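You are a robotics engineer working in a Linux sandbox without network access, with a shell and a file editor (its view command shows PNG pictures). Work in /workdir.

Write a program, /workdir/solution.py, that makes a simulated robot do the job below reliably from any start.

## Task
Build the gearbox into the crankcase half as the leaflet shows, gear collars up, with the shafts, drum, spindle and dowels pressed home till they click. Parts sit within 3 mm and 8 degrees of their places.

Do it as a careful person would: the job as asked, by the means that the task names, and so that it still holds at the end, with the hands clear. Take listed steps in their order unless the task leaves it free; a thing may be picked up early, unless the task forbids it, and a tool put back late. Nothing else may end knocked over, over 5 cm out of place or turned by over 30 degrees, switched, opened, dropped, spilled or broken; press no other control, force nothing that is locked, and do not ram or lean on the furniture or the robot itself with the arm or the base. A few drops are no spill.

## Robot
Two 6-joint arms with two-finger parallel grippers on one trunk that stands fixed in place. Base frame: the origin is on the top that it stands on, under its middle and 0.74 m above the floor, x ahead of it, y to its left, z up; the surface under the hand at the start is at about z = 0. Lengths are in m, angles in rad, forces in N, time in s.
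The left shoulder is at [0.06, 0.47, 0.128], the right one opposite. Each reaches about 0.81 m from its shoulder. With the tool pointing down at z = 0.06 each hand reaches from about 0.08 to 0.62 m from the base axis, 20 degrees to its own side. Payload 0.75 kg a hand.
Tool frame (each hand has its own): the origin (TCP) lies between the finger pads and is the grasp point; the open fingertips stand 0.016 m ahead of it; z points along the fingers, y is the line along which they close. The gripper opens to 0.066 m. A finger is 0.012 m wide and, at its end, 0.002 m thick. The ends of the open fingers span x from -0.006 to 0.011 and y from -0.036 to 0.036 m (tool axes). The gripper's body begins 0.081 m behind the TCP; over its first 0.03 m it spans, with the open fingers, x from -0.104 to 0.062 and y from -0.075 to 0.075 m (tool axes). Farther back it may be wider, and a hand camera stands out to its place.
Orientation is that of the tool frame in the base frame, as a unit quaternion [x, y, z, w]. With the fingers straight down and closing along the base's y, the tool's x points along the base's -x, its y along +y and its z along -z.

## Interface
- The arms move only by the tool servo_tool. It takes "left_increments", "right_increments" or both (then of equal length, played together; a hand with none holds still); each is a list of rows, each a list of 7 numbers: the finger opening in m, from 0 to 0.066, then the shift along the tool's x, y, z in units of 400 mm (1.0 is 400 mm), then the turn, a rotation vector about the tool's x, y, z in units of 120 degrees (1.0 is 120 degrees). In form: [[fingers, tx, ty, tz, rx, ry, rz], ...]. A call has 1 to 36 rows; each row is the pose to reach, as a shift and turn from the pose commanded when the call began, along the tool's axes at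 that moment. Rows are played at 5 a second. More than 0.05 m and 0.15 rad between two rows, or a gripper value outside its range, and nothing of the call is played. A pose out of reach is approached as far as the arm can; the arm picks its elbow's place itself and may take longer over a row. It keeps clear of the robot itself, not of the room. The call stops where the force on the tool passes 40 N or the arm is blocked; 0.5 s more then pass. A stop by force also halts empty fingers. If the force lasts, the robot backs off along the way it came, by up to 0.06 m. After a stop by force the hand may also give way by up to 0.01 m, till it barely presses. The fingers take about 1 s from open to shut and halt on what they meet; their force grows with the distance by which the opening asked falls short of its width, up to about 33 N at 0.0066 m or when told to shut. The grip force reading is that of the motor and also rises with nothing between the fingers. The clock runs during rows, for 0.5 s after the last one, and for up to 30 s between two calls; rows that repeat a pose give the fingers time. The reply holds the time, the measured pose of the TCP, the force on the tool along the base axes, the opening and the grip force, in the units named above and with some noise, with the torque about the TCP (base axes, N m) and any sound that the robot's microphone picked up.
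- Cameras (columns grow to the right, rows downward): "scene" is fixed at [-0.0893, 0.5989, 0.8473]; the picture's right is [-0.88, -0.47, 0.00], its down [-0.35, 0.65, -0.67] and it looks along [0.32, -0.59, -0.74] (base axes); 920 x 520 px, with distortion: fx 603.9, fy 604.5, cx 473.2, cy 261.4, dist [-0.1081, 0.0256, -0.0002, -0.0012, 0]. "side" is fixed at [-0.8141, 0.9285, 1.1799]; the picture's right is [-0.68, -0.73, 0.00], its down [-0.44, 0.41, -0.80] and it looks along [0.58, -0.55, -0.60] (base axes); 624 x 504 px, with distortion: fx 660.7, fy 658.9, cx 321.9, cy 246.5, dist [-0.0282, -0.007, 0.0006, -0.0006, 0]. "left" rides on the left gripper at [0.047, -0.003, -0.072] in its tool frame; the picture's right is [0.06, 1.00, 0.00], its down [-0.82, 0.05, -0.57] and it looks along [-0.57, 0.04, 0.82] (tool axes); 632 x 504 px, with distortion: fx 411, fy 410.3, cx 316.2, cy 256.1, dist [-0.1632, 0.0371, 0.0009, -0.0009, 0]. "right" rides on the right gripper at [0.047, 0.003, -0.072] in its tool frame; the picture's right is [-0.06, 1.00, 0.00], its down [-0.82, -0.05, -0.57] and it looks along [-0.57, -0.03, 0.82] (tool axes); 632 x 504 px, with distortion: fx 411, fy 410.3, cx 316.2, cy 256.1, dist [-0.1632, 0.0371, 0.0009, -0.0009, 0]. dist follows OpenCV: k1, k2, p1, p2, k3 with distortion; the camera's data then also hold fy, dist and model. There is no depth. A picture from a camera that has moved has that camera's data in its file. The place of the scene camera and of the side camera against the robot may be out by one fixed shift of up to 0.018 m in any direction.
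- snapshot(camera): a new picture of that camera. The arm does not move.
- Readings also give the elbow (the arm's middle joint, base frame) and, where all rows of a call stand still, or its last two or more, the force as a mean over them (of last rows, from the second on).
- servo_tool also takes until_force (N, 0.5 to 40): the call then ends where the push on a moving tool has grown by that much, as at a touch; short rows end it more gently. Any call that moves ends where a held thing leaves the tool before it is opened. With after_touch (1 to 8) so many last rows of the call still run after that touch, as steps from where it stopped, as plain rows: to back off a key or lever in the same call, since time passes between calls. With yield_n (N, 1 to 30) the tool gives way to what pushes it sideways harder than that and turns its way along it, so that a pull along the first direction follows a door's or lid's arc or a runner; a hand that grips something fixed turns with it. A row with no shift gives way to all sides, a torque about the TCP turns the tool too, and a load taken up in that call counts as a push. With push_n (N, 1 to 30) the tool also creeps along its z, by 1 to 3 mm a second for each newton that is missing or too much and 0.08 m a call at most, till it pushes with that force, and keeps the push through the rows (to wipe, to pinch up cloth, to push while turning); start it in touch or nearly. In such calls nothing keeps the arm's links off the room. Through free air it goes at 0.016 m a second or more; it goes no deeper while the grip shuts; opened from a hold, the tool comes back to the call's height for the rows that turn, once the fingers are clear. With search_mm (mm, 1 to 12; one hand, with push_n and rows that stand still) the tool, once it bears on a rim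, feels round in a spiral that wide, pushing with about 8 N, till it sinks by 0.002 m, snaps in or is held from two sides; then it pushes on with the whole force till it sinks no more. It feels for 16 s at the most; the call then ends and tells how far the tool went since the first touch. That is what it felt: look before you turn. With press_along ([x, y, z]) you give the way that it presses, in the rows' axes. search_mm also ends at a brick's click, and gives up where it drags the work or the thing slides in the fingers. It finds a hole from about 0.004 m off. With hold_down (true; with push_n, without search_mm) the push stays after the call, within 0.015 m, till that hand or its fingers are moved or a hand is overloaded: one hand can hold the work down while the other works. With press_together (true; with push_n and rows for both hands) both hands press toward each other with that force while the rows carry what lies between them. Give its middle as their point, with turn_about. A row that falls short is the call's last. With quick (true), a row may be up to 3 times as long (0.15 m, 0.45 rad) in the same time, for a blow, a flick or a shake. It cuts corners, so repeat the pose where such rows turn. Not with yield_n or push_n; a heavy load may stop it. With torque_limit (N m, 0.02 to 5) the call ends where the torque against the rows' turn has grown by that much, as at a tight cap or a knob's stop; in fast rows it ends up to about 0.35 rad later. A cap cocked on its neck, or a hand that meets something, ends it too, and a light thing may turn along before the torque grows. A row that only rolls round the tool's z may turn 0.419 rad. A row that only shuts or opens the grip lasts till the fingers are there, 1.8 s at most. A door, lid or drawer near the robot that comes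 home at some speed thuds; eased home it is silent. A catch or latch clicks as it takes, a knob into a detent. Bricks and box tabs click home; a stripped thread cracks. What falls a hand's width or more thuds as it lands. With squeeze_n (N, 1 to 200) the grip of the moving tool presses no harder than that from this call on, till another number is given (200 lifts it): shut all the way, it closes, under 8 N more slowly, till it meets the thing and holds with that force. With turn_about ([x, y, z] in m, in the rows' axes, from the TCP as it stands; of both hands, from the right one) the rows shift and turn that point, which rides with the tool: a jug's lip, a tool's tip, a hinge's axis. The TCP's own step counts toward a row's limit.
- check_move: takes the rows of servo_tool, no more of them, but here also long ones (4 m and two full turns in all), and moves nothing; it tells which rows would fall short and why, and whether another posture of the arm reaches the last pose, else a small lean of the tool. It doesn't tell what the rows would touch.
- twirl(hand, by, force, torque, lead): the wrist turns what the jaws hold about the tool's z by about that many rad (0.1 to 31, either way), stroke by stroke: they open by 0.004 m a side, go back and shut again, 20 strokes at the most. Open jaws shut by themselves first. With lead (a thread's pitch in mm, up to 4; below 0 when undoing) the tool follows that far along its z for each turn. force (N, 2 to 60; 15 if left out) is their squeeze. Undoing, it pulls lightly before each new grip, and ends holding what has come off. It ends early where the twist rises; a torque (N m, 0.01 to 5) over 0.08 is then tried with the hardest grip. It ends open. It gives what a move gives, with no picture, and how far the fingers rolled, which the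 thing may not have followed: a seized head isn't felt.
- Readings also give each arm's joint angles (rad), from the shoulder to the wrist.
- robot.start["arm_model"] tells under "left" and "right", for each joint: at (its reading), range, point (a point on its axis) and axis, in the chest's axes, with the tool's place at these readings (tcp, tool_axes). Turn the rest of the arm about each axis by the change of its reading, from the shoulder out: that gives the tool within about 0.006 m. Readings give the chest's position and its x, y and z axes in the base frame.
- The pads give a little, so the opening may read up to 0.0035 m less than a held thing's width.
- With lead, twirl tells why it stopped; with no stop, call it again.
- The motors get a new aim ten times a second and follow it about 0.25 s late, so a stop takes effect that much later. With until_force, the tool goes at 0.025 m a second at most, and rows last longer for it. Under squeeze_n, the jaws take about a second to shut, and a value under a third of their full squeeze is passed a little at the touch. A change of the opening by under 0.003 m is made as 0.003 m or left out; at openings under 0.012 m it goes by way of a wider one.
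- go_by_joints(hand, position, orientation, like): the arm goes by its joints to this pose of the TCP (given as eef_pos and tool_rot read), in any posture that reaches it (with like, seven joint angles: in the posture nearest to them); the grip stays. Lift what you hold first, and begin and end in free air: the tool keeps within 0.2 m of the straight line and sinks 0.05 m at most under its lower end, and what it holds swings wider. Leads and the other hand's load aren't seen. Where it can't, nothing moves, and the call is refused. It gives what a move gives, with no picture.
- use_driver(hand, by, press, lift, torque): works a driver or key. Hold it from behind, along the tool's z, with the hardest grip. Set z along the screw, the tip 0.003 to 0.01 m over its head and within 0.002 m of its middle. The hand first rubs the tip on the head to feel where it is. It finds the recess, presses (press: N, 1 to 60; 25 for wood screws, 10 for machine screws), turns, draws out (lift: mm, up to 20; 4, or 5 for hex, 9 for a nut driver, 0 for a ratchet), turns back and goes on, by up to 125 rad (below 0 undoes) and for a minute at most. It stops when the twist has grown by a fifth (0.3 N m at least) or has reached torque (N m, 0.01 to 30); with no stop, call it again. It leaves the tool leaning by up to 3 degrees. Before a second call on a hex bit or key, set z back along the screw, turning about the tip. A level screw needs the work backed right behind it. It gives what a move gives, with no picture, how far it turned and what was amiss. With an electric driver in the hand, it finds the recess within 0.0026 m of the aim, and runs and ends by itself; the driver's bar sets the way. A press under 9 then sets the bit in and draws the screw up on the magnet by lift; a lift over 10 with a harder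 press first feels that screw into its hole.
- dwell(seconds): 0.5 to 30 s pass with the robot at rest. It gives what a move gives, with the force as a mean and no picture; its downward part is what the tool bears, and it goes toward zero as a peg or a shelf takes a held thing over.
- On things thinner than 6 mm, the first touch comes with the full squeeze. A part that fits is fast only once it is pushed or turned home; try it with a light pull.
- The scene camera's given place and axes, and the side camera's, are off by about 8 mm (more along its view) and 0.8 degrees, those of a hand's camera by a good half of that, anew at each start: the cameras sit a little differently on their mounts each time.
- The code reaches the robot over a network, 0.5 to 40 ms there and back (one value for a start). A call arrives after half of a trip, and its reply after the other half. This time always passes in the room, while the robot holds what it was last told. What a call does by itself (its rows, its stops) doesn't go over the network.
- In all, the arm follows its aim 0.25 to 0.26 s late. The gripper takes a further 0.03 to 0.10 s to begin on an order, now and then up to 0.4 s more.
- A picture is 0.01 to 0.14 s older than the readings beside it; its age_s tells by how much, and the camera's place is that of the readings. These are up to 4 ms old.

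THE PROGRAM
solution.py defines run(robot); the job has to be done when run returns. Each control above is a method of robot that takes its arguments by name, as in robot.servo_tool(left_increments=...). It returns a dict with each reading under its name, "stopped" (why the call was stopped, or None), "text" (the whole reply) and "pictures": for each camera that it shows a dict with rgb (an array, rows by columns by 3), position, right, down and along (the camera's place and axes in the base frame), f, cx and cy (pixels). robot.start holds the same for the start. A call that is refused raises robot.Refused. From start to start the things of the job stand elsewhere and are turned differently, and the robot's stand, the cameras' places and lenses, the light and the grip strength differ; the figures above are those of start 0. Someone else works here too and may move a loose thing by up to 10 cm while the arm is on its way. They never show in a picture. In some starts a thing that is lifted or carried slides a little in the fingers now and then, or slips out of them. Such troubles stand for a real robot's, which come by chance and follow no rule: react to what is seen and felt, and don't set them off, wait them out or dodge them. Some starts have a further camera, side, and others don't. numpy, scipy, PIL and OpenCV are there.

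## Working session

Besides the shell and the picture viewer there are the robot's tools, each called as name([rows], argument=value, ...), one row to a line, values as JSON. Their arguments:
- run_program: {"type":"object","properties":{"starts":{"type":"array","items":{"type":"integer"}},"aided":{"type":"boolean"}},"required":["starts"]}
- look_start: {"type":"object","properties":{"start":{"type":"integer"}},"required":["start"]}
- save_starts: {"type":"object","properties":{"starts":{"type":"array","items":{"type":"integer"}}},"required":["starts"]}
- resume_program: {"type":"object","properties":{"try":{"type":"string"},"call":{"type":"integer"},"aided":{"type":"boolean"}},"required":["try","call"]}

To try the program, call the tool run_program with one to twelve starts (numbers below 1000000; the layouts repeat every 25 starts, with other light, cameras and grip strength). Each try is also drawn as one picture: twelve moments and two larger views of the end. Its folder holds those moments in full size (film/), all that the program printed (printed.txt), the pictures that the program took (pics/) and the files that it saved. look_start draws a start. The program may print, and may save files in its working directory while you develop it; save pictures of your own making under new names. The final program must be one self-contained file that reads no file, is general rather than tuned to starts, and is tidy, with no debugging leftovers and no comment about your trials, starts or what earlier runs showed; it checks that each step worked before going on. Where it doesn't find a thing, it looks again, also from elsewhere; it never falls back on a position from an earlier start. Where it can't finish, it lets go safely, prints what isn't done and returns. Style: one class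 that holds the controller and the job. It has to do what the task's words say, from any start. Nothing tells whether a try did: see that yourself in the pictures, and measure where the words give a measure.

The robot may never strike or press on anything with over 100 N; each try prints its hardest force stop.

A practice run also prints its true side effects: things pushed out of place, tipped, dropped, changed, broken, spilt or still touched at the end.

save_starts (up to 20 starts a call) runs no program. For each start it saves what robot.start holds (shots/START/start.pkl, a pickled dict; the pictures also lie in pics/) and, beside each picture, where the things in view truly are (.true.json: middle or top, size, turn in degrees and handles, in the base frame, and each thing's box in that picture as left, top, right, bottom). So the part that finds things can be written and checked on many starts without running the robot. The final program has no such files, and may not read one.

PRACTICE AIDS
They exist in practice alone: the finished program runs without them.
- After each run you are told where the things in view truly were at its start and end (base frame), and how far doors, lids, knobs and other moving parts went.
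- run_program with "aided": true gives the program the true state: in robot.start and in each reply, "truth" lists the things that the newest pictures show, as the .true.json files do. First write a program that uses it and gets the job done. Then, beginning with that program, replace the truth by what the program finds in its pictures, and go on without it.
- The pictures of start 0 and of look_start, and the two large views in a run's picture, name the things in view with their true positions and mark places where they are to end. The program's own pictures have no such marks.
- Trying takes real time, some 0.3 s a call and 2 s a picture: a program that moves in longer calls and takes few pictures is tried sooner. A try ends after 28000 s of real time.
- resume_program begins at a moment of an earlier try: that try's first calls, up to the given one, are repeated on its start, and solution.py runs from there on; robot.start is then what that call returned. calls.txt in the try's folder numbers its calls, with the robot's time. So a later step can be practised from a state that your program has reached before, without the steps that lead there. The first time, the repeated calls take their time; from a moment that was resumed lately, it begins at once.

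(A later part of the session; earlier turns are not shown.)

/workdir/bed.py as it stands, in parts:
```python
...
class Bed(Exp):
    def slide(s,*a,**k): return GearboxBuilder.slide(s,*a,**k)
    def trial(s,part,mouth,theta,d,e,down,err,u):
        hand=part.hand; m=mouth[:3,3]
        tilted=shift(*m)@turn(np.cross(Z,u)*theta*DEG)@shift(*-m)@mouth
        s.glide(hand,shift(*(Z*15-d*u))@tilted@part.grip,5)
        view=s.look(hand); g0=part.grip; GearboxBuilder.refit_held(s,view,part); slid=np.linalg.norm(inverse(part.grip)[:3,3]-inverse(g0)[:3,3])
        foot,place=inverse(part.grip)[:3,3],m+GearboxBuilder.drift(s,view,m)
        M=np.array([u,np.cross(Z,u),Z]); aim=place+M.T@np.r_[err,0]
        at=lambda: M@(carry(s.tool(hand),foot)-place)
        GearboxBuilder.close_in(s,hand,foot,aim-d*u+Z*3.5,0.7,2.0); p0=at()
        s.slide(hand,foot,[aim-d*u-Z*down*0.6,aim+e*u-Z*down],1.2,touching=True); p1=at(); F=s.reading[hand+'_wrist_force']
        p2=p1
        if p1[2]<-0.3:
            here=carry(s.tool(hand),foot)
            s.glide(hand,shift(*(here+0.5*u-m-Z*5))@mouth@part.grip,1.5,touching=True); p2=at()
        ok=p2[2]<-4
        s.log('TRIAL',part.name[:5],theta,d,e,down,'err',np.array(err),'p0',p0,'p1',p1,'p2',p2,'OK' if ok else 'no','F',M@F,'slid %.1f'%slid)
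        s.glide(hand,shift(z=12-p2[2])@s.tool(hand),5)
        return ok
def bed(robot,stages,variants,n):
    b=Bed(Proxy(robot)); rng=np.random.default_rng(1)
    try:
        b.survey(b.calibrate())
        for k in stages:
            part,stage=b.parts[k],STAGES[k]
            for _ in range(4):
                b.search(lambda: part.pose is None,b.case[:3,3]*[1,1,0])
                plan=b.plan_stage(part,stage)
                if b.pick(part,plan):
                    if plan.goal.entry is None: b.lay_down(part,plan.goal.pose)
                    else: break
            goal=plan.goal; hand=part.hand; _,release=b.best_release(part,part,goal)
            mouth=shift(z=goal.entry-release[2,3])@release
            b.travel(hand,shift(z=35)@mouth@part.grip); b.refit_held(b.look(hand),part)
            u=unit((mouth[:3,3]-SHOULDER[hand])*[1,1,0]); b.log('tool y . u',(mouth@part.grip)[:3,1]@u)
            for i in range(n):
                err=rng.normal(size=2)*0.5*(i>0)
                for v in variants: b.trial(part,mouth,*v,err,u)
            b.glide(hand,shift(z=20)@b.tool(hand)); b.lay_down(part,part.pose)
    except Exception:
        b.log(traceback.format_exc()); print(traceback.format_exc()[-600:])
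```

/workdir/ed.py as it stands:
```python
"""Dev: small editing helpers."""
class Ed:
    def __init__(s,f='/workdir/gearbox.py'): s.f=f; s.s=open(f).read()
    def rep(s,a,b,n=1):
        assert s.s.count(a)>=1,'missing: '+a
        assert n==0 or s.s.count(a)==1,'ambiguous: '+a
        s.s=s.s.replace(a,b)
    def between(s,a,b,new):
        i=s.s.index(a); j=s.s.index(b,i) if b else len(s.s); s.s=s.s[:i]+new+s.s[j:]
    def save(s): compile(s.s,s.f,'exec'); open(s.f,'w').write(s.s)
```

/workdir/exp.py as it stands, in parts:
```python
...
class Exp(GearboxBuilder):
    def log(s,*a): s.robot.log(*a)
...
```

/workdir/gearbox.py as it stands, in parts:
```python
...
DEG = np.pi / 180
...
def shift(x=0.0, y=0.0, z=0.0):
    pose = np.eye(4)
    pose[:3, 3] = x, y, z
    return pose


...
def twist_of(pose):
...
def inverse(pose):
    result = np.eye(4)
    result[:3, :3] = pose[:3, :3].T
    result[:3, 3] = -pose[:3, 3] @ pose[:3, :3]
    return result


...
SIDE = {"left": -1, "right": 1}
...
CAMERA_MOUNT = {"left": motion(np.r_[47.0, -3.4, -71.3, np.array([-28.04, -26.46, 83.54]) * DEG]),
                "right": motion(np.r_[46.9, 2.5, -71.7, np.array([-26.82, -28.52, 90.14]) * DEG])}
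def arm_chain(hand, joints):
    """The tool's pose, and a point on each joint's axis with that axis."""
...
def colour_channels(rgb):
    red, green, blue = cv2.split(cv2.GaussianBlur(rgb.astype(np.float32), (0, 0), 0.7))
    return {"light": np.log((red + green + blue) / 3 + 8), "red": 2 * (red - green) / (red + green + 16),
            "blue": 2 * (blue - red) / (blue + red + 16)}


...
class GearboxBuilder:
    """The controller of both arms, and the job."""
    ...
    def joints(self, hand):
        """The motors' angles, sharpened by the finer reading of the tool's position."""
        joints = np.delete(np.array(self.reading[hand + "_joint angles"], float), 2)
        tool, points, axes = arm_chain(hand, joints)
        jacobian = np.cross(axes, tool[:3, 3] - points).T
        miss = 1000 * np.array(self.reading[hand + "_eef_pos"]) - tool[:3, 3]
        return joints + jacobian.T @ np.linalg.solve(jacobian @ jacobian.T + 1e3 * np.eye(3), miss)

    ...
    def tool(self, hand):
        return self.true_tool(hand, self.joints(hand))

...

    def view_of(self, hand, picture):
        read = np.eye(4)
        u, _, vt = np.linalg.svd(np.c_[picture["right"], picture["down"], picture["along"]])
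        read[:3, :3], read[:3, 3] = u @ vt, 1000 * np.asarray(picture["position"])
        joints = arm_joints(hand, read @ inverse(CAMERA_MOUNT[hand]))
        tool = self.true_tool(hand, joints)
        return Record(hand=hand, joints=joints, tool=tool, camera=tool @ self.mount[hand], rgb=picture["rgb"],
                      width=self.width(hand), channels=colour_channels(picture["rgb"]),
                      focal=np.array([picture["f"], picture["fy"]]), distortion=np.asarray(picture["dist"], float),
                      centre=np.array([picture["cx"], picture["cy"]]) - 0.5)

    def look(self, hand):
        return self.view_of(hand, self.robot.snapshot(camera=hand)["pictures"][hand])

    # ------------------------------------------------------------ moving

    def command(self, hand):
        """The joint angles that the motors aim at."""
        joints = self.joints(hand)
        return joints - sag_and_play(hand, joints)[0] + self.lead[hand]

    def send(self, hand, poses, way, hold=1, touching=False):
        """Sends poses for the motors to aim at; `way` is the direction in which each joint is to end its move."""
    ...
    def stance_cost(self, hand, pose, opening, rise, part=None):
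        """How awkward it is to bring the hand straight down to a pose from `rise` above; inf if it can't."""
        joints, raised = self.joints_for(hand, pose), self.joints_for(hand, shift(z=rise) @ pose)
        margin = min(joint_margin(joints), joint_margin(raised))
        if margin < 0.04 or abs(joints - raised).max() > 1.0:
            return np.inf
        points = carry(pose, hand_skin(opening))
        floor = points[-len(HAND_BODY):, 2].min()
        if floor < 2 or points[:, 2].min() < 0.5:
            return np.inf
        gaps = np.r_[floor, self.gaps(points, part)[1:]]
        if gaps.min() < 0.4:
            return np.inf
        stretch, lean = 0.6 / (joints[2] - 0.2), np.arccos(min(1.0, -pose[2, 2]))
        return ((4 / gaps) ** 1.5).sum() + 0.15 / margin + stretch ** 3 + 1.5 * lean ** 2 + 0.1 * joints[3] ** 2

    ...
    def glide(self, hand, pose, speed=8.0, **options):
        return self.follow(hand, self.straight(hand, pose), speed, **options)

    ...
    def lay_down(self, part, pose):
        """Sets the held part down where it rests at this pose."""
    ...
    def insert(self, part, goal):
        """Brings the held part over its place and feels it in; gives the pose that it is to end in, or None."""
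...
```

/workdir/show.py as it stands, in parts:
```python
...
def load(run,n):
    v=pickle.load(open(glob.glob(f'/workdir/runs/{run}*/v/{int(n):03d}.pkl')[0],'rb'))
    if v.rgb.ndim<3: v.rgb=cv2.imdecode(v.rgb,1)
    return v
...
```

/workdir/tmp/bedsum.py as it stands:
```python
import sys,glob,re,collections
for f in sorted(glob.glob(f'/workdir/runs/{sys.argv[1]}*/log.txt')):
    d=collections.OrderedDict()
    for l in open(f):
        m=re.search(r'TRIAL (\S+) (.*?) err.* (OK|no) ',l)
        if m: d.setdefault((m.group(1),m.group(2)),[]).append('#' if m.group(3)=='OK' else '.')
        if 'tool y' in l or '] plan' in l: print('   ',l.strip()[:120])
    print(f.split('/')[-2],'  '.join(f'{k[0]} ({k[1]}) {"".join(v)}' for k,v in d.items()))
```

```bash
cd /workdir && for s in 6 3 9; do echo == $s; grep TRIAL runs/034_start$s/log.txt | cut -d' ' -f5- | sed 's/  */ /g' | cut -c1-150 | sort -s -k1,2 | head -42; done
```

```text
== 6
0 0 0 6 err [0. 0.] p0 [-0. 0.5 3.9] p1 [ 2. -1.7 -5.7] p2 [ 2.6 -1.9 -10.3] OK F [1.6 0.5 1.3] slid 0.1
0 0 0 6 err [ 0.2 -0.7] p0 [ 0.2 -0.2 3.3] p1 [ 1.4 -1.7 -5.6] p2 [ 1.2 -1.9 -10.1] OK F [3.5 0.6 0.1] slid 0.2
0 0 0 6 err [0.5 0.2] p0 [ 0.9 -0.2 3.7] p1 [ 1.4 -0.9 -1.4] p2 [ 1.1 -1.4 -3.2] no F [11. -0.3 2.8] slid 0.1
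0 0 0 6 err [-0.3 0.3] p0 [-0.6 0.3 5. ] p1 [ 1.5 0.2 -0.5] p2 [ 1.4 -1.5 -4.4] OK F [ 7.2 -1.2 2.9] slid 0.3
0 0 0 6 err [0.2 0.1] p0 [0.2 0.2 4. ] p1 [ 1.8 -1.4 -2.9] p2 [ 1.8 -1.4 -5.9] OK F [13. 0.1 0.1] slid 0.5
0 0 0 6 err [0. 0.3] p0 [0.3 0.2 3.9] p1 [ 1.3 -1.4 -4.5] p2 [ 1.5 -1.4 -10.3] OK F [ 3.7 -0.1 2.6] slid 4.9
0 0 0 6 err [-0.4 -0.1] p0 [-1. 0. 3.] p1 [ 1.5 -1.5 -1.5] p2 [ 2.2 -1.1 -4. ] no F [10.9 -0.1 1.3] slid 1.0
0 0 0 6 err [-0.2 0.3] p0 [-0. 0.9 4.3] p1 [ 1.4 -1.1 -1.3] p2 [ 1.4 -1.3 -6.2] OK F [ 8.1 -0.3 1.2] slid 0.7
0 2 2 4 err [0. 0.] p0 [-2.5 0.4 3. ] p1 [ 2.1 -1.5 -3.7] p2 [ 2.2 -1.8 -7.9] OK F [-11.4 0.3 -2.2] slid 0.2
0 2 2 4 err [ 0.2 -0.7] p0 [-1.9 -0.8 4.3] p1 [ 1.5 -1.1 -1. ] p2 [ 1.6 -1.8 -1.6] no F [-9.6 0.1 0.4] slid 3.3
0 2 2 4 err [0.5 0.2] p0 [-2.1 0.5 2.5] p1 [ 1.4 -1.4 -3. ] p2 [ 1.5 -1.3 -7.5] OK F [-10.7 -0.5 -2.4] slid 0.3
0 2 2 4 err [-0.3 0.3] p0 [-2.5 0.5 3.6] p1 [1.3 0.7 0.4] p2 [1.3 0.7 0.4] no F [-5. 1. 0.5] slid 0.1
0 2 2 4 err [0.2 0.1] p0 [-2.2 0.5 4.6] p1 [ 2.5 -0.3 -0.9] p2 [ 2.6 -1.2 -1.2] no F [-13.3 0.9 -0.1] slid 0.8
0 2 2 4 err [0. 0.3] p0 [-2.1 0.7 5.4] p1 [ 1.8 -1.1 -1. ] p2 [ 1.6 -1.8 -4.8] OK F [-9.5 0. -0.1] slid 4.5
0 2 2 4 err [-0.4 -0.1] p0 [-3. -0.2 3. ] p1 [ 1.8 -0.7 -0.9] p2 [ 1.8 -1.6 -4.6] OK F [-9.8 0.1 -0.2] slid 1.2
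0 2 2 4 err [-0.2 0.3] p0 [-2.9 0.3 4.4] p1 [1.9 0.3 0. ] p2 [1.9 0.3 0. ] no F [-12. -0.3 0. ] slid 1.4
4 2 2 4 err [0. 0.] p0 [-2.2 0.3 5.3] p1 [ 1.5 -1.4 -3.8] p2 [ 2.2 -1.4 -10. ] OK F [-9.5 0.4 -1.4] slid 0.1
4 2 2 4 err [ 0.2 -0.7] p0 [-1.4 -0.5 3.4] p1 [ 1.9 -1.3 -2.2] p2 [ 2.5 -1.5 -10.4] OK F [-3.3 0.2 1.1] slid 0.1
4 2 2 4 err [0.5 0.2] p0 [-1.8 0.3 3.1] p1 [ 1.7 -1.3 -6.1] p2 [ 2.3 -1.2 -10.4] OK F [-13.1 0.1 -2.2] slid 0.1
4 2 2 4 err [-0.3 0.3] p0 [-2.2 0. 5. ] p1 [0.6 0.6 0.4] p2 [0.6 0.6 0.4] no F [-12. -1.1 6.4] slid 0.2
4 2 2 4 err [0.2 0.1] p0 [-1.9 0.3 2.4] p1 [ 1.3 -1.3 -8.3] p2 [ 2.2 -1.3 -10.4] OK F [-14.5 0.6 -2.4] slid 0.2
4 2 2 4 err [0. 0.3] p0 [-2.2 -0.1 4. ] p1 [ 1.5 -0.9 -1.2] p2 [ 1.7 -1.2 -8.3] OK F [-11.4 -1. 1.7] slid 0.1
4 2 2 4 err [-0.4 -0.1] p0 [-1.9 -0.1 5.2] p1 [ 0.9 -0.8 -1.4] p2 [ 1.8 -1.5 -9.2] OK F [-12.8 0.1 0.4] slid 0.2
4 2 2 4 err [-0.2 0.3] p0 [-2.1 0.7 2.5] p1 [ 1.6 0.2 -0.2] p2 [ 1.6 0.2 -0.2] no F [-10.8 0.9 4.1] slid 0.0
6 3 3 5 err [0. 0.] p0 [-2.4 0.4 4.8] p1 [ 2.4 -1.6 -6.4] p2 [ 2.7 -1.7 -10.1] OK F [-13.9 0. -2.5] slid 1.5
6 3 3 5 err [ 0.2 -0.7] p0 [-3.1 -0.4 3.9] p1 [ 1.2 -1.7 -4.4] p2 [ 1.6 -1.6 -10.7] OK F [-16.8 1.8 -2.4] slid 0.8
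6 3 3 5 err [0.5 0.2] p0 [-2.5 0.4 3.1] p1 [ 1.2 -1.5 -5.3] p2 [ 2.3 -1.6 -10.3] OK F [-16.7 -0.2 -0.3] slid 1.0
6 3 3 5 err [-0.3 0.3] p0 [-3. 0.6 5.2] p1 [ 3.3 -1.4 -7.2] p2 [ 3.7 -1.4 -10.4] OK F [-9.4 0.1 -1. ] slid 3.5
6 3 3 5 err [0.2 0.1] p0 [-3.1 0.4 9. ] p1 [ 2.4 -1.5 -3.7] p2 [ 6.2 -1.2 -6.2] OK F [-17.6 1.2 -1.7] slid 6.9
6 3 3 5 err [0. 0.3] p0 [-3.4 0.7 4. ] p1 [ 1.6 -1.5 -8.3] p2 [ 3. -1.5 -10.7] OK F [-14.8 0.6 0.3] slid 1.3
6 3 3 5 err [-0.4 -0.1] p0 [-3.7 0.4 3.1] p1 [ 1.2 -1.6 -6.4] p2 [ 2.2 -1.7 -10. ] OK F [-16.6 2. -1.7] slid 1.3
6 3 3 5 err [-0.2 0.3] p0 [-2.7 0.3 5.3] p1 [ 2.9 -1.7 -2.5] p2 [ 3.4 -1.7 -8.7] OK F [-10.1 0.8 1.4] slid 1.3
8 2 2 4 err [0. 0.] p0 [-2.3 0.4 4.6] p1 [ 1.3 -1.8 -4.3] p2 [ 2. -1.7 -10.8] OK F [-10.6 0.8 -2.6] slid 0.2
8 2 2 4 err [ 0.2 -0.7] p0 [-1.5 -0.7 5. ] p1 [ 1.2 -1.3 -5. ] p2 [ 2.2 -1.1 -10.4] OK F [-14.9 -0.3 -2.4] slid 0.4
8 2 2 4 err [0.5 0.2] p0 [-1.9 0.2 2.5] p1 [ 1.3 -1.5 -5.6] p2 [ 3.5 -1.6 -10.4] OK F [11.6 0.2 8.4] slid 0.2
8 2 2 4 err [-0.3 0.3] p0 [-1.7 0.4 4.2] p1 [ 1.5 -1.8 -2.2] p2 [ 2.3 -1.6 -10.6] OK F [0.7 0.2 4.3] slid 1.3
8 2 2 4 err [0.2 0.1] p0 [-2.3 0.4 11.6] p1 [ 3.2 -1.3 -5.2] p2 [ 8.1 -1.1 -5.1] OK F [ 5.6 -1.7 -0.1] slid 0.7
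8 2 2 4 err [0. 0.3] p0 [-2.3 0.2 3.3] p1 [ 1.9 -1.8 -2.1] p2 [ 2.4 -1.6 -9.6] OK F [-8.2 -0.4 1.3] slid 1.7
8 2 2 4 err [-0.4 -0.1] p0 [-2.8 0.3 3. ] p1 [ 1.1 -1.3 -5.4] p2 [ 1.9 -1.4 -10.4] OK F [-11.3 -0.3 -1.7] slid 0.8
8 2 2 4 err [-0.2 0.3] p0 [-1.6 0.3 4.5] p1 [ 1.1 -1.3 -4.1] p2 [ 2.4 -1.2 -10.5] OK F [ 1.6 -0.4 3.3] slid 2.4
== 3
 0 0 0 6 err [0. 0.] p0 [ 0.1 -0.1 4.9] p1 [ 0.5 -0.3 -5.1] p2 [ 0.1 -0.1 -9.7] OK F [6.1 0.6 0.1] slid 0.1
 0 0 0 6 err [ 0.2 -0.7] p0 [-0.2 -0.8 2.9] p1 [ 1.3 -0.5 -3.5] p2 [ 1.7 -0.5 -7.3] OK F [ 6.6 -0.9 0.2] slid 3.3
 0 0 0 6 err [0.5 0.2] p0 [0.4 0.8 3.2] p1 [ 1. -0.6 -5.3] p2 [ 0.1 -0.9 -8.5] OK F [ 8.8 1. -0.3] slid 0.2
 0 0 0 6 err [-0.3 0.3] p0 [-0.1 0.9 3.4] p1 [ 1. -0.6 -4.4] p2 [ 2.7 -0.9 -5.1] OK F [ 9.8 0.9 -0.2] slid 1.6
 0 0 0 6 err [0.2 0.1] p0 [ 0.2 -0.2 5.3] p1 [ 1.1 -0.5 -5.8] p2 [ 1. -0.3 -11.2] OK F [ 6.9 -0.4 0.6] slid 1.7
 0 0 0 6 err [0. 0.3] p0 [ 0. -0.4 4.4] p1 [ 0.9 -0.4 -5. ] p2 [ 1.2 -0.6 -9.8] OK F [ 4.2 -0.8 0.9] slid 2.9
 0 0 0 6 err [-0.4 -0.1] p0 [-0.9 0.2 3.8] p1 [ 0.9 -0.6 -3.3] p2 [ 0.8 -0.6 -6.9] OK F [9. 0.5 0.2] slid 2.0
 0 0 0 6 err [-0.2 0.3] p0 [-0. 0.9 3.3] p1 [ 0.9 -0.5 -4.5] p2 [ 0.9 -0.9 -5.9] OK F [12.1 1. -0.1] slid 0.2
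 0 2 2 4 err [0. 0.] p0 [-1.8 -0.7 8.9] p1 [ 4.6 -0.5 9.6] p2 [ 4.6 -0.5 9.6] no F [-10.3 -1. 5.1] slid 11.8
 0 2 2 4 err [ 0.2 -0.7] p0 [-2.5 0.5 3.2] p1 [ 3.6 -0.2 1.1] p2 [ 3.6 -0.2 1.1] no F [-11.2 -0.8 -2.1] slid 1.0
 0 2 2 4 err [0.5 0.2] p0 [-1.6 0.3 3.6] p1 [ 2.4 -1.4 -0. ] p2 [ 2.4 -1.4 -0. ] no F [-11.6 -0.7 -2.9] slid 4.0
 0 2 2 4 err [-0.3 0.3] p0 [-2. 0.9 4.3] p1 [ 1.3 -0.7 -3.6] p2 [ 3.6 -0.7 -4. ] OK F [-13.5 -0.8 -2.4] slid 0.4
 0 2 2 4 err [0.2 0.1] p0 [-1.9 0.5 3.5] p1 [ 2.7 2.2 -0.4] p2 [ 2.7 0.7 -1.1] no F [-11.1 0.3 -0.6] slid 1.9
 0 2 2 4 err [0. 0.3] p0 [-0.9 0.6 4.6] p1 [1.4 1.2 2. ] p2 [1.4 1.2 2. ] no F [-11.7 0.1 -3.4] slid 2.0
 0 2 2 4 err [-0.4 -0.1] p0 [-2.8 0.3 4.8] p1 [ 2. -0.8 -0.1] p2 [ 2. -0.8 -0.1] no F [-0.9 0.5 0.2] slid 0.5
 0 2 2 4 err [-0.2 0.3] p0 [-2.4 0.3 4.2] p1 [ 1.3 0.1 -1.1] p2 [ 1.7 -0.6 -2.3] no F [-8.8 -1.6 -1. ] slid 2.6
 4 2 2 4 err [0. 0.] p0 [-1.7 -0.4 4.3] p1 [ 1.9 -0.5 -2.1] p2 [ 4.4 -1.8 -8.3] OK F [-18.4 -1.2 -2.5] slid 10.7
 4 2 2 4 err [ 0.2 -0.7] p0 [-1.8 -0.1 3.8] p1 [ 2.6 -0.1 -1.2] p2 [ 6.1 -1.3 -1.3] no F [-14.8 0.3 -1.7] slid 0.0
 4 2 2 4 err [0.5 0.2] p0 [-2.1 1. 2.9] p1 [ 2.6 0.6 -1.4] p2 [ 6.1 -0.4 -0.9] no F [-15.6 -1. -2.3] slid 0.1
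 4 2 2 4 err [-0.3 0.3] p0 [-2.7 0.4 2.8] p1 [ 1.1 -1.1 -5.3] p2 [ 2.4 -1.1 -11.4] OK F [-13.3 -0.2 -3.6] slid 2.3
 4 2 2 4 err [0.2 0.1] p0 [-2.3 0.4 4. ] p1 [ 1. -1. -6.1] p2 [ 1.4 -0.8 -11.5] OK F [-11.2 0.3 -2.7] slid 0.3
 4 2 2 4 err [0. 0.3] p0 [-2.2 -0.4 2.9] p1 [ 1. -0.7 -7.2] p2 [ 1.4 -1. -11.5] OK F [-13.2 -0.4 -3.5] slid 0.1
 4 2 2 4 err [-0.4 -0.1] p0 [-2.8 0.1 3.4] p1 [ 1.5 -0.8 -5.7] p2 [ 2.2 -0.8 -11.8] OK F [-11.1 -0.2 -2.5] slid 0.1
 4 2 2 4 err [-0.2 0.3] p0 [-2.2 0.2 4.2] p1 [ 2.1 0.6 -2. ] p2 [ 2.1 -0.9 -11.9] OK F [-0.7 -0.1 3.2] slid 1.4
 6 3 3 5 err [0. 0.] p0 [-2.7 0. 4. ] p1 [ 1.6 -1. -6. ] p2 [ 4.9 -1.8 -11.1] OK F [-16.6 -1.2 -3.2] slid 0.9
 6 3 3 5 err [ 0.2 -0.7] p0 [-3.3 -0.7 5.5] p1 [ 1.6 -0.9 -6.2] p2 [ 3.4 -1.3 -11.2] OK F [-12.2 -0.6 -3.1] slid 0.8
 6 3 3 5 err [0.5 0.2] p0 [-2.1 0.7 3.8] p1 [ 2. -0.7 -1.9] p2 [ 4.9 -1.7 -0.7] no F [-15. -1.1 -1.6] slid 3.8
 6 3 3 5 err [-0.3 0.3] p0 [-3.7 0.4 5.5] p1 [ 1.9 -1. -3.6] p2 [ 2.2 -1.1 -9.9] OK F [-11. -0.6 -2.4] slid 1.2
 6 3 3 5 err [0.2 0.1] p0 [-1.2 -1.2 5.9] p1 [ 2.1 -0.8 -4.7] p2 [ 4.6 -1.5 -9.6] OK F [-16.1 -0.2 -3.4] slid 0.8
 6 3 3 5 err [0. 0.3] p0 [-3.6 -0.1 3.7] p1 [ 1.8 -0.7 -6. ] p2 [ 2.2 -0.7 -11.7] OK F [-8.5 -0.7 -1.1] slid 2.3
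 6 3 3 5 err [-0.4 -0.1] p0 [-4. -0.2 2.8] p1 [ 0.8 -0.6 -7.5] p2 [ 3. -0.7 -11.8] OK F [-16.2 -0.6 -3.8] slid 0.4
 6 3 3 5 err [-0.2 0.3] p0 [-3.7 0.3 4.7] p1 [ 2. 0.1 -2.8] p2 [ 3.3 -0.7 -8.4] OK F [-13.5 -0.5 -2.2] slid 0.1
 8 2 2 4 err [0. 0.] p0 [-2.6 1. 3.8] p1 [ 0.6 -1. -6.5] p2 [ 3.4 -1.4 -11.3] OK F [-8.7 -0.2 -0.3] slid 3.2
 8 2 2 4 err [ 0.2 -0.7] p0 [-1.8 -1.1 3.4] p1 [ 0.9 -0.7 -4.9] p2 [ 2.8 -1.3 -10.1] OK F [-5. 0.4 -1. ] slid 3.4
 8 2 2 4 err [0.5 0.2] p0 [-1.3 0.5 3.7] p1 [ 0.8 -1. -4.3] p2 [ 1.2 -1.2 -11.2] OK F [-11.1 -0.3 -1.5] slid 3.1
 8 2 2 4 err [-0.3 0.3] p0 [-2.4 0.8 3.4] p1 [ 1.7 -1. -4.9] p2 [ 2.9 -1.5 -11. ] OK F [-10.2 0.3 -2.5] slid 0.2
 8 2 2 4 err [0.2 0.1] p0 [-1.8 0.5 3.1] p1 [ 4.7 -0.6 -0.4] p2 [10. -1.5 -0.5] no F [-16. -0.5 0.2] slid 2.1
 8 2 2 4 err [0. 0.3] p0 [-1. -0.2 6. ] p1 [ 1. -0.8 -5.9] p2 [ 1.1 -0.8 -11.2] OK F [8. 0.6 0.5] slid 2.5
 8 2 2 4 err [-0.4 -0.1] p0 [-2.1 -0.7 1.1] p1 [ 1.9 -0.9 -6.6] p2 [ 3.5 -0.9 -10.1] OK F [15.3 0.7 4.9] slid 0.8
 8 2 2 4 err [-0.2 0.3] p0 [-0.6 0.6 -0.9] p1 [ 2.5 0.6 11.5] p2 [ 2.5 0.6 11.5] no F [-11.5 -0.1 -2.3] slid 1.3
== 9
 0 0 0 6 err [0. 0.] p0 [0.4 0.2 3.8] p1 [ 1.7 0.1 -0.5] p2 [ 2. -1.4 -5.7] OK F [11.1 1.3 4.9] slid 0.1
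 0 0 0 6 err [ 0.2 -0.7] p0 [-0. -0.1 4.4] p1 [ 1.4 -0.9 -1.6] p2 [ 2.1 -0.9 -2.4] no F [16.7 1.1 -0.1] slid 1.2
 0 0 0 6 err [0.5 0.2] p0 [ 0.1 -0.1 4.3] p1 [ 1.4 -0.6 -1.5] p2 [ 3.6 -1.7 -8.3] OK F [3.1 0.1 4.1] slid 10.1
 0 0 0 6 err [-0.3 0.3] p0 [-0.7 0.1 3.9] p1 [ 2.1 -0.7 -2.3] p2 [ 1.9 -1.3 -7.8] OK F [10.3 0.6 1.2] slid 0.1
 0 0 0 6 err [0.2 0.1] p0 [-0. 0.5 5. ] p1 [ 2.2 -0.9 -2.6] p2 [ 1.7 -1. -6.6] OK F [15.3 1.3 0.5] slid 1.7
 0 0 0 6 err [0. 0.3] p0 [-0.1 0.7 4.8] p1 [ 0.9 0.6 -0.8] p2 [ 2.1 -1.1 -7.6] OK F [18.5 1.1 2.9] slid 0.1
 0 0 0 6 err [-0.4 -0.1] p0 [-0.5 0.6 2.8] p1 [ 0.2 0.8 -0.8] p2 [ 3.2 -0.1 -0.7] no F [18.4 0.9 3.8] slid 0.1
 0 0 0 6 err [-0.2 0.3] p0 [ 0. -1.4 5.2] p1 [1. 0.9 1.6] p2 [1. 0.9 1.6] no F [ 4.5 -0.7 3.4] slid 0.1
 0 2 2 4 err [0. 0.] p0 [-2.1 0.1 5.1] p1 [2.6 0.5 0.1] p2 [2.6 0.5 0.1] no F [-0.4 0.9 1. ] slid 2.8
 0 2 2 4 err [ 0.2 -0.7] p0 [-1.9 -1.3 5. ] p1 [ 2.6 -1.3 -3. ] p2 [ 2.4 -1.3 -7. ] OK F [9.7 0.4 0.4] slid 0.1
 0 2 2 4 err [0.5 0.2] p0 [-1.5 0.5 4.3] p1 [1.4 1. 0.2] p2 [1.4 1. 0.2] no F [-12.6 1.2 1.1] slid 2.9
 0 2 2 4 err [-0.3 0.3] p0 [-1.9 0.3 5.2] p1 [ 2.6 0.3 -0.7] p2 [ 2.6 -1.5 -4.8] OK F [-1.4 -0. 2. ] slid 1.1
 0 2 2 4 err [0.2 0.1] p0 [-2.1 0.2 4.3] p1 [ 3.2 0.2 -0.6] p2 [ 3.1 -1.3 -5.1] OK F [5.7 0.7 2. ] slid 1.5
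 0 2 2 4 err [0. 0.3] p0 [-2.5 0.3 2.9] p1 [3.3 0.7 0.8] p2 [3.3 0.7 0.8] no F [-16.8 -0.4 -3.7] slid 0.8
 0 2 2 4 err [-0.4 -0.1] p0 [-3. -0.2 3.2] p1 [ 1.8 0.1 -1. ] p2 [ 4.9 -0.7 -0.5] no F [-18.1 -0.1 -3.9] slid 2.7
 0 2 2 4 err [-0.2 0.3] p0 [-0.9 -1.7 12.7] p1 [16. -5.1 -3.2] p2 [16.5 -5. -3.3] no F [13.4 -0.9 18.4] slid 2.3
 4 2 2 4 err [0. 0.] p0 [-2.2 0.4 3.6] p1 [ 2.4 -0.1 -1. ] p2 [ 3.4 -1.5 -9.7] OK F [10.4 0.6 6.1] slid 0.6
 4 2 2 4 err [ 0.2 -0.7] p0 [-1.4 -0.9 2.3] p1 [ 1.1 -0.6 2.6] p2 [ 1.1 -0.6 2.6] no F [-13.7 -0. -3.1] slid 0.4
 4 2 2 4 err [0.5 0.2] p0 [-1.9 0.7 5.5] p1 [ 1.5 -1.5 -2.6] p2 [ 2.3 -1.1 -9.1] OK F [-10.1 -0.3 -1.3] slid 0.8
 4 2 2 4 err [-0.3 0.3] p0 [-2.4 0.2 5.1] p1 [ 2.9 0.9 -0.4] p2 [ 4.1 0.9 -0.7] no F [-0.5 0.9 4.8] slid 0.6
 4 2 2 4 err [0.2 0.1] p0 [1.1 0.2 6.8] p1 [ 1.8 -0.4 -1.5] p2 [ 2.2 -0.9 -11. ] OK F [7.9 1.1 1.3] slid 0.9
 4 2 2 4 err [0. 0.3] p0 [-6.4 -2. 15.3] p1 [-5.3 -2.2 13.7] p2 [-5.3 -2.2 13.7] no F [-4.8 -0. -0.2] slid 0.2
 4 2 2 4 err [-0.4 -0.1] p0 [-1.4 0.2 18.9] p1 [ 4.5 -1.9 -5.5] p2 [ 7.7 -3.3 -8.8] OK F [3.6 0.9 1.7] slid 0.1
 4 2 2 4 err [-0.2 0.3] p0 [13.1 0. -0.2] p1 [14.2 -0.4 -0.7] p2 [14.1 -0.4 -0.7] no F [-4.4 -0.3 -0.4] slid 7.6
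 6 3 3 5 err [0. 0.] p0 [-3.4 -0.1 4.5] p1 [ 3.6 0.2 -0.8] p2 [ 4.2 -1. -5.1] OK F [-3.9 0.1 0.5] slid 0.1
 6 3 3 5 err [ 0.2 -0.7] p0 [-4.9 -0.3 8.1] p1 [ 8.4 -3.7 -2.9] p2 [13.8 -5.3 -4.3] OK F [11.4 -1.2 11. ] slid 0.1
 6 3 3 5 err [0.5 0.2] p0 [-3. 0.4 3.3] p1 [ 4.4 -1.8 -3.6] p2 [ 4.4 -1.9 -11. ] OK F [-0.5 -1. 2.8] slid 1.1
 6 3 3 5 err [-0.3 0.3] p0 [-2.7 0. 4.4] p1 [ 2.2 -1.2 -4.5] p2 [ 2.4 -1.1 -10.1] OK F [-12.8 -0.3 -2.1] slid 0.2
 6 3 3 5 err [0.2 0.1] p0 [-11. -2.6 25.2] p1 [-11.3 -2.7 25.7] p2 [-11.3 -2.7 25.7] no F [-2.7 0.2 -0.2] slid 0.1
 6 3 3 5 err [0. 0.3] p0 [-13.1 0.1 27.5] p1 [-9.1 0.1 27.2] p2 [-9.1 0.1 27.2] no F [-0.8 -0.8 0.6] slid 0.2
 6 3 3 5 err [-0.4 -0.1] p0 [-1. 0.2 8. ] p1 [-0.9 0.1 7.8] p2 [-0.9 0.1 7.8] no F [ 6.7 -0.2 2.9] slid 0.1
 6 3 3 5 err [-0.2 0.3] p0 [8.1 0.1 0.1] p1 [ 8.2 -0.3 -0.2] p2 [ 8.2 -0.3 -0.2] no F [-3.2 -0.4 -0.4] slid 0.9
 8 2 2 4 err [0. 0.] p0 [-4.9 -1.5 5.2] p1 [-1.8 -1.4 3.8] p2 [-1.8 -1.4 3.8] no F [-10.9 0.1 -2.6] slid 1.5
 8 2 2 4 err [ 0.2 -0.7] p0 [-14.2 -1.6 10.4] p1 [-14. -1.6 10.1] p2 [-14. -1.6 10.1] no F [-5.5 -0.3 -1.2] slid 0.2
 8 2 2 4 err [0.5 0.2] p0 [-1.8 0.5 4.8] p1 [ 3.2 0.9 -0.5] p2 [ 3.5 -1.6 -8.3] OK F [15.3 1.2 7.5] slid 2.7
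 8 2 2 4 err [-0.3 0.3] p0 [-5.3 -1.6 13.5] p1 [-4.7 -1.6 11.2] p2 [-4.7 -1.6 11.2] no F [-4.7 0.1 -0.3] slid 1.1
 8 2 2 4 err [0.2 0.1] p0 [-12. -3.1 8.3] p1 [-11.4 -2.8 8.2] p2 [-11.4 -2.8 8.2] no F [-6.2 -0.6 -1.3] slid 2.2
 8 2 2 4 err [0. 0.3] p0 [-24.1 0. 3. ] p1 [-24.6 -0.4 4.4] p2 [-24.6 -0.4 4.4] no F [-3.6 -0.7 -1.5] slid 0.2
 8 2 2 4 err [-0.4 -0.1] p0 [-16.8 1.4 16.2] p1 [-16.2 1.3 13.9] p2 [-16.2 1.3 13.9] no F [-3.3 -0.8 -1.2] slid 4.4
 8 2 2 4 err [-0.2 0.3] p0 [-1.1 1. 11.8] p1 [-1.3 1. 12.6] p2 [-1.3 1. 12.6] no F [ 1.7 0.4 -1.3] slid 0.6
```

```bash
cd /workdir && cat > tmp/chk.py <<'EOF'
import sys,pickle; sys.path.insert(0,'/workdir')
from gearbox import *
np.set_printoptions(precision=2,suppress=True,linewidth=170)
for n in range(0,12):
    st=pickle.load(open(f'/workdir/shots/{n}/start.pkl','rb'))
    b=GearboxBuilder(Record(start=st)); out=[]
    for h in SIDE:
        v=b.view_of(h,st['pictures'][h]); d=twist_of(inverse(b.tool(h))@v.tool); out+= [h,d[:3],d[3:]/DEG]
    print(n,*out)
EOF
python tmp/chk.py
```

```text
0 left [1.43 0.03 0.07] [-0.15 -0.15  0.11] right [ 0.54 -0.53 -0.01] [-0.07 -0.1   0.16]
1 left [-0.23  0.08  0.26] [-0.07 -0.    0.01] right [-0.11  0.47 -0.23] [-0.13 -0.01  0.08]
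2 left [-0.09  0.23 -0.24] [-0.07 -0.04 -0.02] right [ 0.11  0.9  -0.05] [-0.04 -0.11  0.02]
3 left [ 0.31 -0.57  0.03] [-0.01 -0.04 -0.04] right [-0.26 -0.03 -0.09] [ 0.02 -0.1   0.04]
4 left [ 0.74  0.11 -0.14] [-0.13 -0.04  0.06] right [ 0.49 -0.18 -0.04] [-0.16 -0.    0.1 ]
5 left [ 0.16 -0.1   0.08] [-0.09 -0.03  0.11] right [-0.26  0.13  0.11] [-0.   -0.01  0.07]
6 left [-0.08  1.56  0.06] [-0.09 -0.02 -0.03] right [ 0.58  1.35 -0.03] [-0.11 -0.12  0.06]
7 left [-0.2   0.72 -0.16] [-0.15 -0.09  0.04] right [ 0.32  0.86 -0.28] [-0.08 -0.1   0.18]
8 left [0.25 1.24 0.16] [ 0.04 -0.    0.01] right [0.92 0.95 0.31] [ 0.13 -0.03  0.11]
9 left [0.42 1.22 0.02] [-0.05 -0.13  0.03] right [1.41 0.69 0.06] [ 0.01 -0.07  0.07]
10 left [-0.02  0.09  0.05] [-0.07 -0.02 -0.06] right [-0.38  0.58  0.  ] [ 0.04 -0.07 -0.04]
11 left [1.36 0.9  0.18] [-0.17 -0.08  0.08] right [ 1.17  0.04 -0.05] [-0.11 -0.12  0.21]
```

```bash
cd /workdir && cat > tmp/chk.py <<'EOF'
import sys,pickle; sys.path.insert(0,'/workdir')
from gearbox import *
from scipy.spatial.transform import Rotation as Rot
np.set_printoptions(precision=2,suppress=True,linewidth=190)
for n in range(0,14):
    st=pickle.load(open(f'/workdir/shots/{n}/start.pkl','rb'))
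    out=[]
    for h in SIDE:
        E=np.eye(4); E[:3,:3]=Rot.from_quat(st[h+'_tool_rot']).as_matrix(); E[:3,3]=1000*np.array(st[h+'_eef_pos'])
        p=st['pictures'][h]; C=np.eye(4); C[:3,:3]=np.c_[p['right'],p['down'],p['along']]; C[:3,3]=1000*np.array(p['position'])
        F=arm_chain(h,np.delete(np.array(st[h+'_joint angles']),2))[0]; V=C@inverse(CAMERA_MOUNT[h])
        out+=[h,'eef-FK',E[:3,3]-F[:3,3],'cam-FK',V[:3,3]-F[:3,3]]
    print(n,*out,1000*np.array(st['chest position']))
print(p['position'],p['right'],st['right_eef_pos'],st['right_joint angles'])
EOF
python tmp/chk.py
```

```text
0 left eef-FK [-0.06  0.03  0.16] cam-FK [-1.49  0.06  0.12] right eef-FK [ 0.01  0.17 -0.22] cam-FK [-0.52 -0.36 -0.19] [  0.1  -0.1 127.8]
1 left eef-FK [ 0.04  0.47 -0.26] cam-FK [ 0.27  0.56 -0.52] right eef-FK [ 0.01  0.34 -0.1 ] cam-FK [0.11 0.81 0.13] [ -0.  -0. 128.]
2 left eef-FK [ 0.49  0.09 -0.04] cam-FK [0.58 0.32 0.21] right eef-FK [ 0.32  0.16 -0.26] cam-FK [ 0.2   1.05 -0.21] [ -0.1  -0.2 128.2]
3 left eef-FK [-0.11  0.44  0.05] cam-FK [-0.42 -0.13  0.02] right eef-FK [ 0.06 -0.04  0.06] cam-FK [ 0.32 -0.07  0.14] [  0.    0.1 127.9]
4 left eef-FK [-0.25 -0.27  0.21] cam-FK [-0.99 -0.16  0.36] right eef-FK [ 0.54 -0.16 -0.08] cam-FK [ 0.05 -0.34 -0.03] [ -0.1   0.2 128. ]
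5 left eef-FK [0.35 0.04 0.27] cam-FK [ 0.18 -0.06  0.19] right eef-FK [ 0.32  0.11 -0.48] cam-FK [ 0.58  0.24 -0.6 ] [ -0.1   0.  127.9]
6 left eef-FK [ 0.33 -0.18 -0.25] cam-FK [ 0.42  1.39 -0.28] right eef-FK [-0.2   0.11 -0.24] cam-FK [-0.79  1.46 -0.22] [  0.    0.  127.9]
7 left eef-FK [0.3  0.   0.32] cam-FK [0.5  0.71 0.49] right eef-FK [-0.11  0.52 -0.41] cam-FK [-0.44  1.37 -0.14] [  0.1   0.2 128.1]
8 left eef-FK [-0.3  -0.24  0.44] cam-FK [-0.54  1.    0.29] right eef-FK [ 0.18 -0.28  0.35] cam-FK [-0.75  0.66  0.04] [  0.    0.1 127.8]
9 left eef-FK [0.04 0.4  0.4 ] cam-FK [-0.38  1.61  0.4 ] right eef-FK [-0.08  0.32 -0.09] cam-FK [-1.5   1.   -0.13] [ -0.    0.2 128.1]
10 left eef-FK [ 0.22 -0.14 -0.29] cam-FK [ 0.24 -0.05 -0.34] right eef-FK [-0.16 -0.15  0.33] cam-FK [0.22 0.43 0.3 ] [ -0.1   0.1 128. ]
11 left eef-FK [ 0.04  0.34 -0.61] cam-FK [-1.32  1.25 -0.76] right eef-FK [-0.04  0.14  0.43] cam-FK [-1.21  0.18  0.5 ] [ -0.  -0. 128.]
12 left eef-FK [ 0.16  0.18 -0.1 ] cam-FK [-0.77  1.13 -0.07] right eef-FK [ 0.41  0.23 -0.09] cam-FK [-0.99  0.29 -0.16] [  0.2   0.1 128.1]
13 left eef-FK [-0.45 -0.32 -0.03] cam-FK [-0.92  0.84 -0.01] right eef-FK [-0.07 -0.03  0.37] cam-FK [-1.33  0.93  0.45] [ -0.1   0.  128. ]
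[ 0.26 -0.16  0.33] [ 0.05  1.   -0.02] [0.3108, -0.1684, 0.2572] [0.876, 0.133, 0.0, 1.307, 0.002, 1.721, 0.869]
```

```bash
cd /workdir && python - <<'EOF'
from ed import Ed
e=Ed()
e.between('    def view_of(self','    # ------------------------------------------------------------ moving','''    def look(self, hand):
        """A picture from a hand's camera, whose place is reckoned from the calibrated arm."""
        self.reading = self.robot.snapshot(camera=hand)
        picture, tool = self.reading["pictures"][hand], self.tool(hand)
        return Record(hand=hand, joints=self.joints(hand), tool=tool, camera=tool @ self.mount[hand], rgb=picture["rgb"],
                      width=self.width(hand), channels=colour_channels(picture["rgb"]),
                      focal=np.array([picture["f"], picture["fy"]]), distortion=np.asarray(picture["dist"], float),
                      centre=np.array([picture["cx"], picture["cy"]]) - 0.5)

''')
e.rep('stretch, lean = 0.6 / (joints[2] - 0.2)','stretch, lean = 0.9 / (joints[2] - 0.2)')
e.save()
e=Ed('/workdir/bed.py')
e.rep('''    def trial(s''','''    def look(s,h):
        old=s.tool(h); v=super().look(h); p=s.reading['pictures'][h]; C=np.eye(4); C[:3,:3]=np.c_[p['right'],p['down'],p['along']]; C[:3,3]=1000*np.array(p['position'])
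        d=twist_of(inverse(arm_chain(h,v.joints)[0])@C@inverse(CAMERA_MOUNT[h])); s.log('MOUNT',h,np.round(d[:3],2).tolist(),np.round(d[3:]*1000,1).tolist(),'creep',v.tool[:3,3]-old[:3,3]); return v
    def solve_calibration(s):
        f=super().solve_calibration(); s.log('calib',len(s.sightings),'rms',np.sqrt(np.mean(f.fun[:-28]**2))); return f
    def trial(s''')
e.rep('''                err=rng.normal(size=2)*0.5*(i>0)''','''                err=rng.uniform(-2,2,size=2)*(i>3)''')
e.rep("b.glide(hand,shift(z=20)@b.tool(hand)); b.lay_down(part,part.pose)","b.glide(hand,shift(z=20)@b.tool(hand)); b.lay_down(part,part.pose)")
e.rep("s.log('TRIAL',part.name[:5],theta,d,e,down,'err',np.array(err)","s.log('TRIAL',part.name[:5],theta,d,e,down,'q2 %.2f'%s.joints(hand)[2],'err',np.array(err)")
e.save()
EOF
sed -i 's/(.\*?) err/(.*?) (?:q2.*)?err/' tmp/bedsum.py
cat > solution.py <<'EOF'
import sys; sys.path.insert(0,'/workdir')
from bed import *
def run(robot):
    V=[(0,0,0,5)]
    k=int(os.getcwd().split('start')[-1])
    bed(robot,{2:[1],3:[13],5:[0],6:[1],9:[13],8:[14],4:[17],7:[16]}[k],V,30)
EOF
```

```text
(no output)
```

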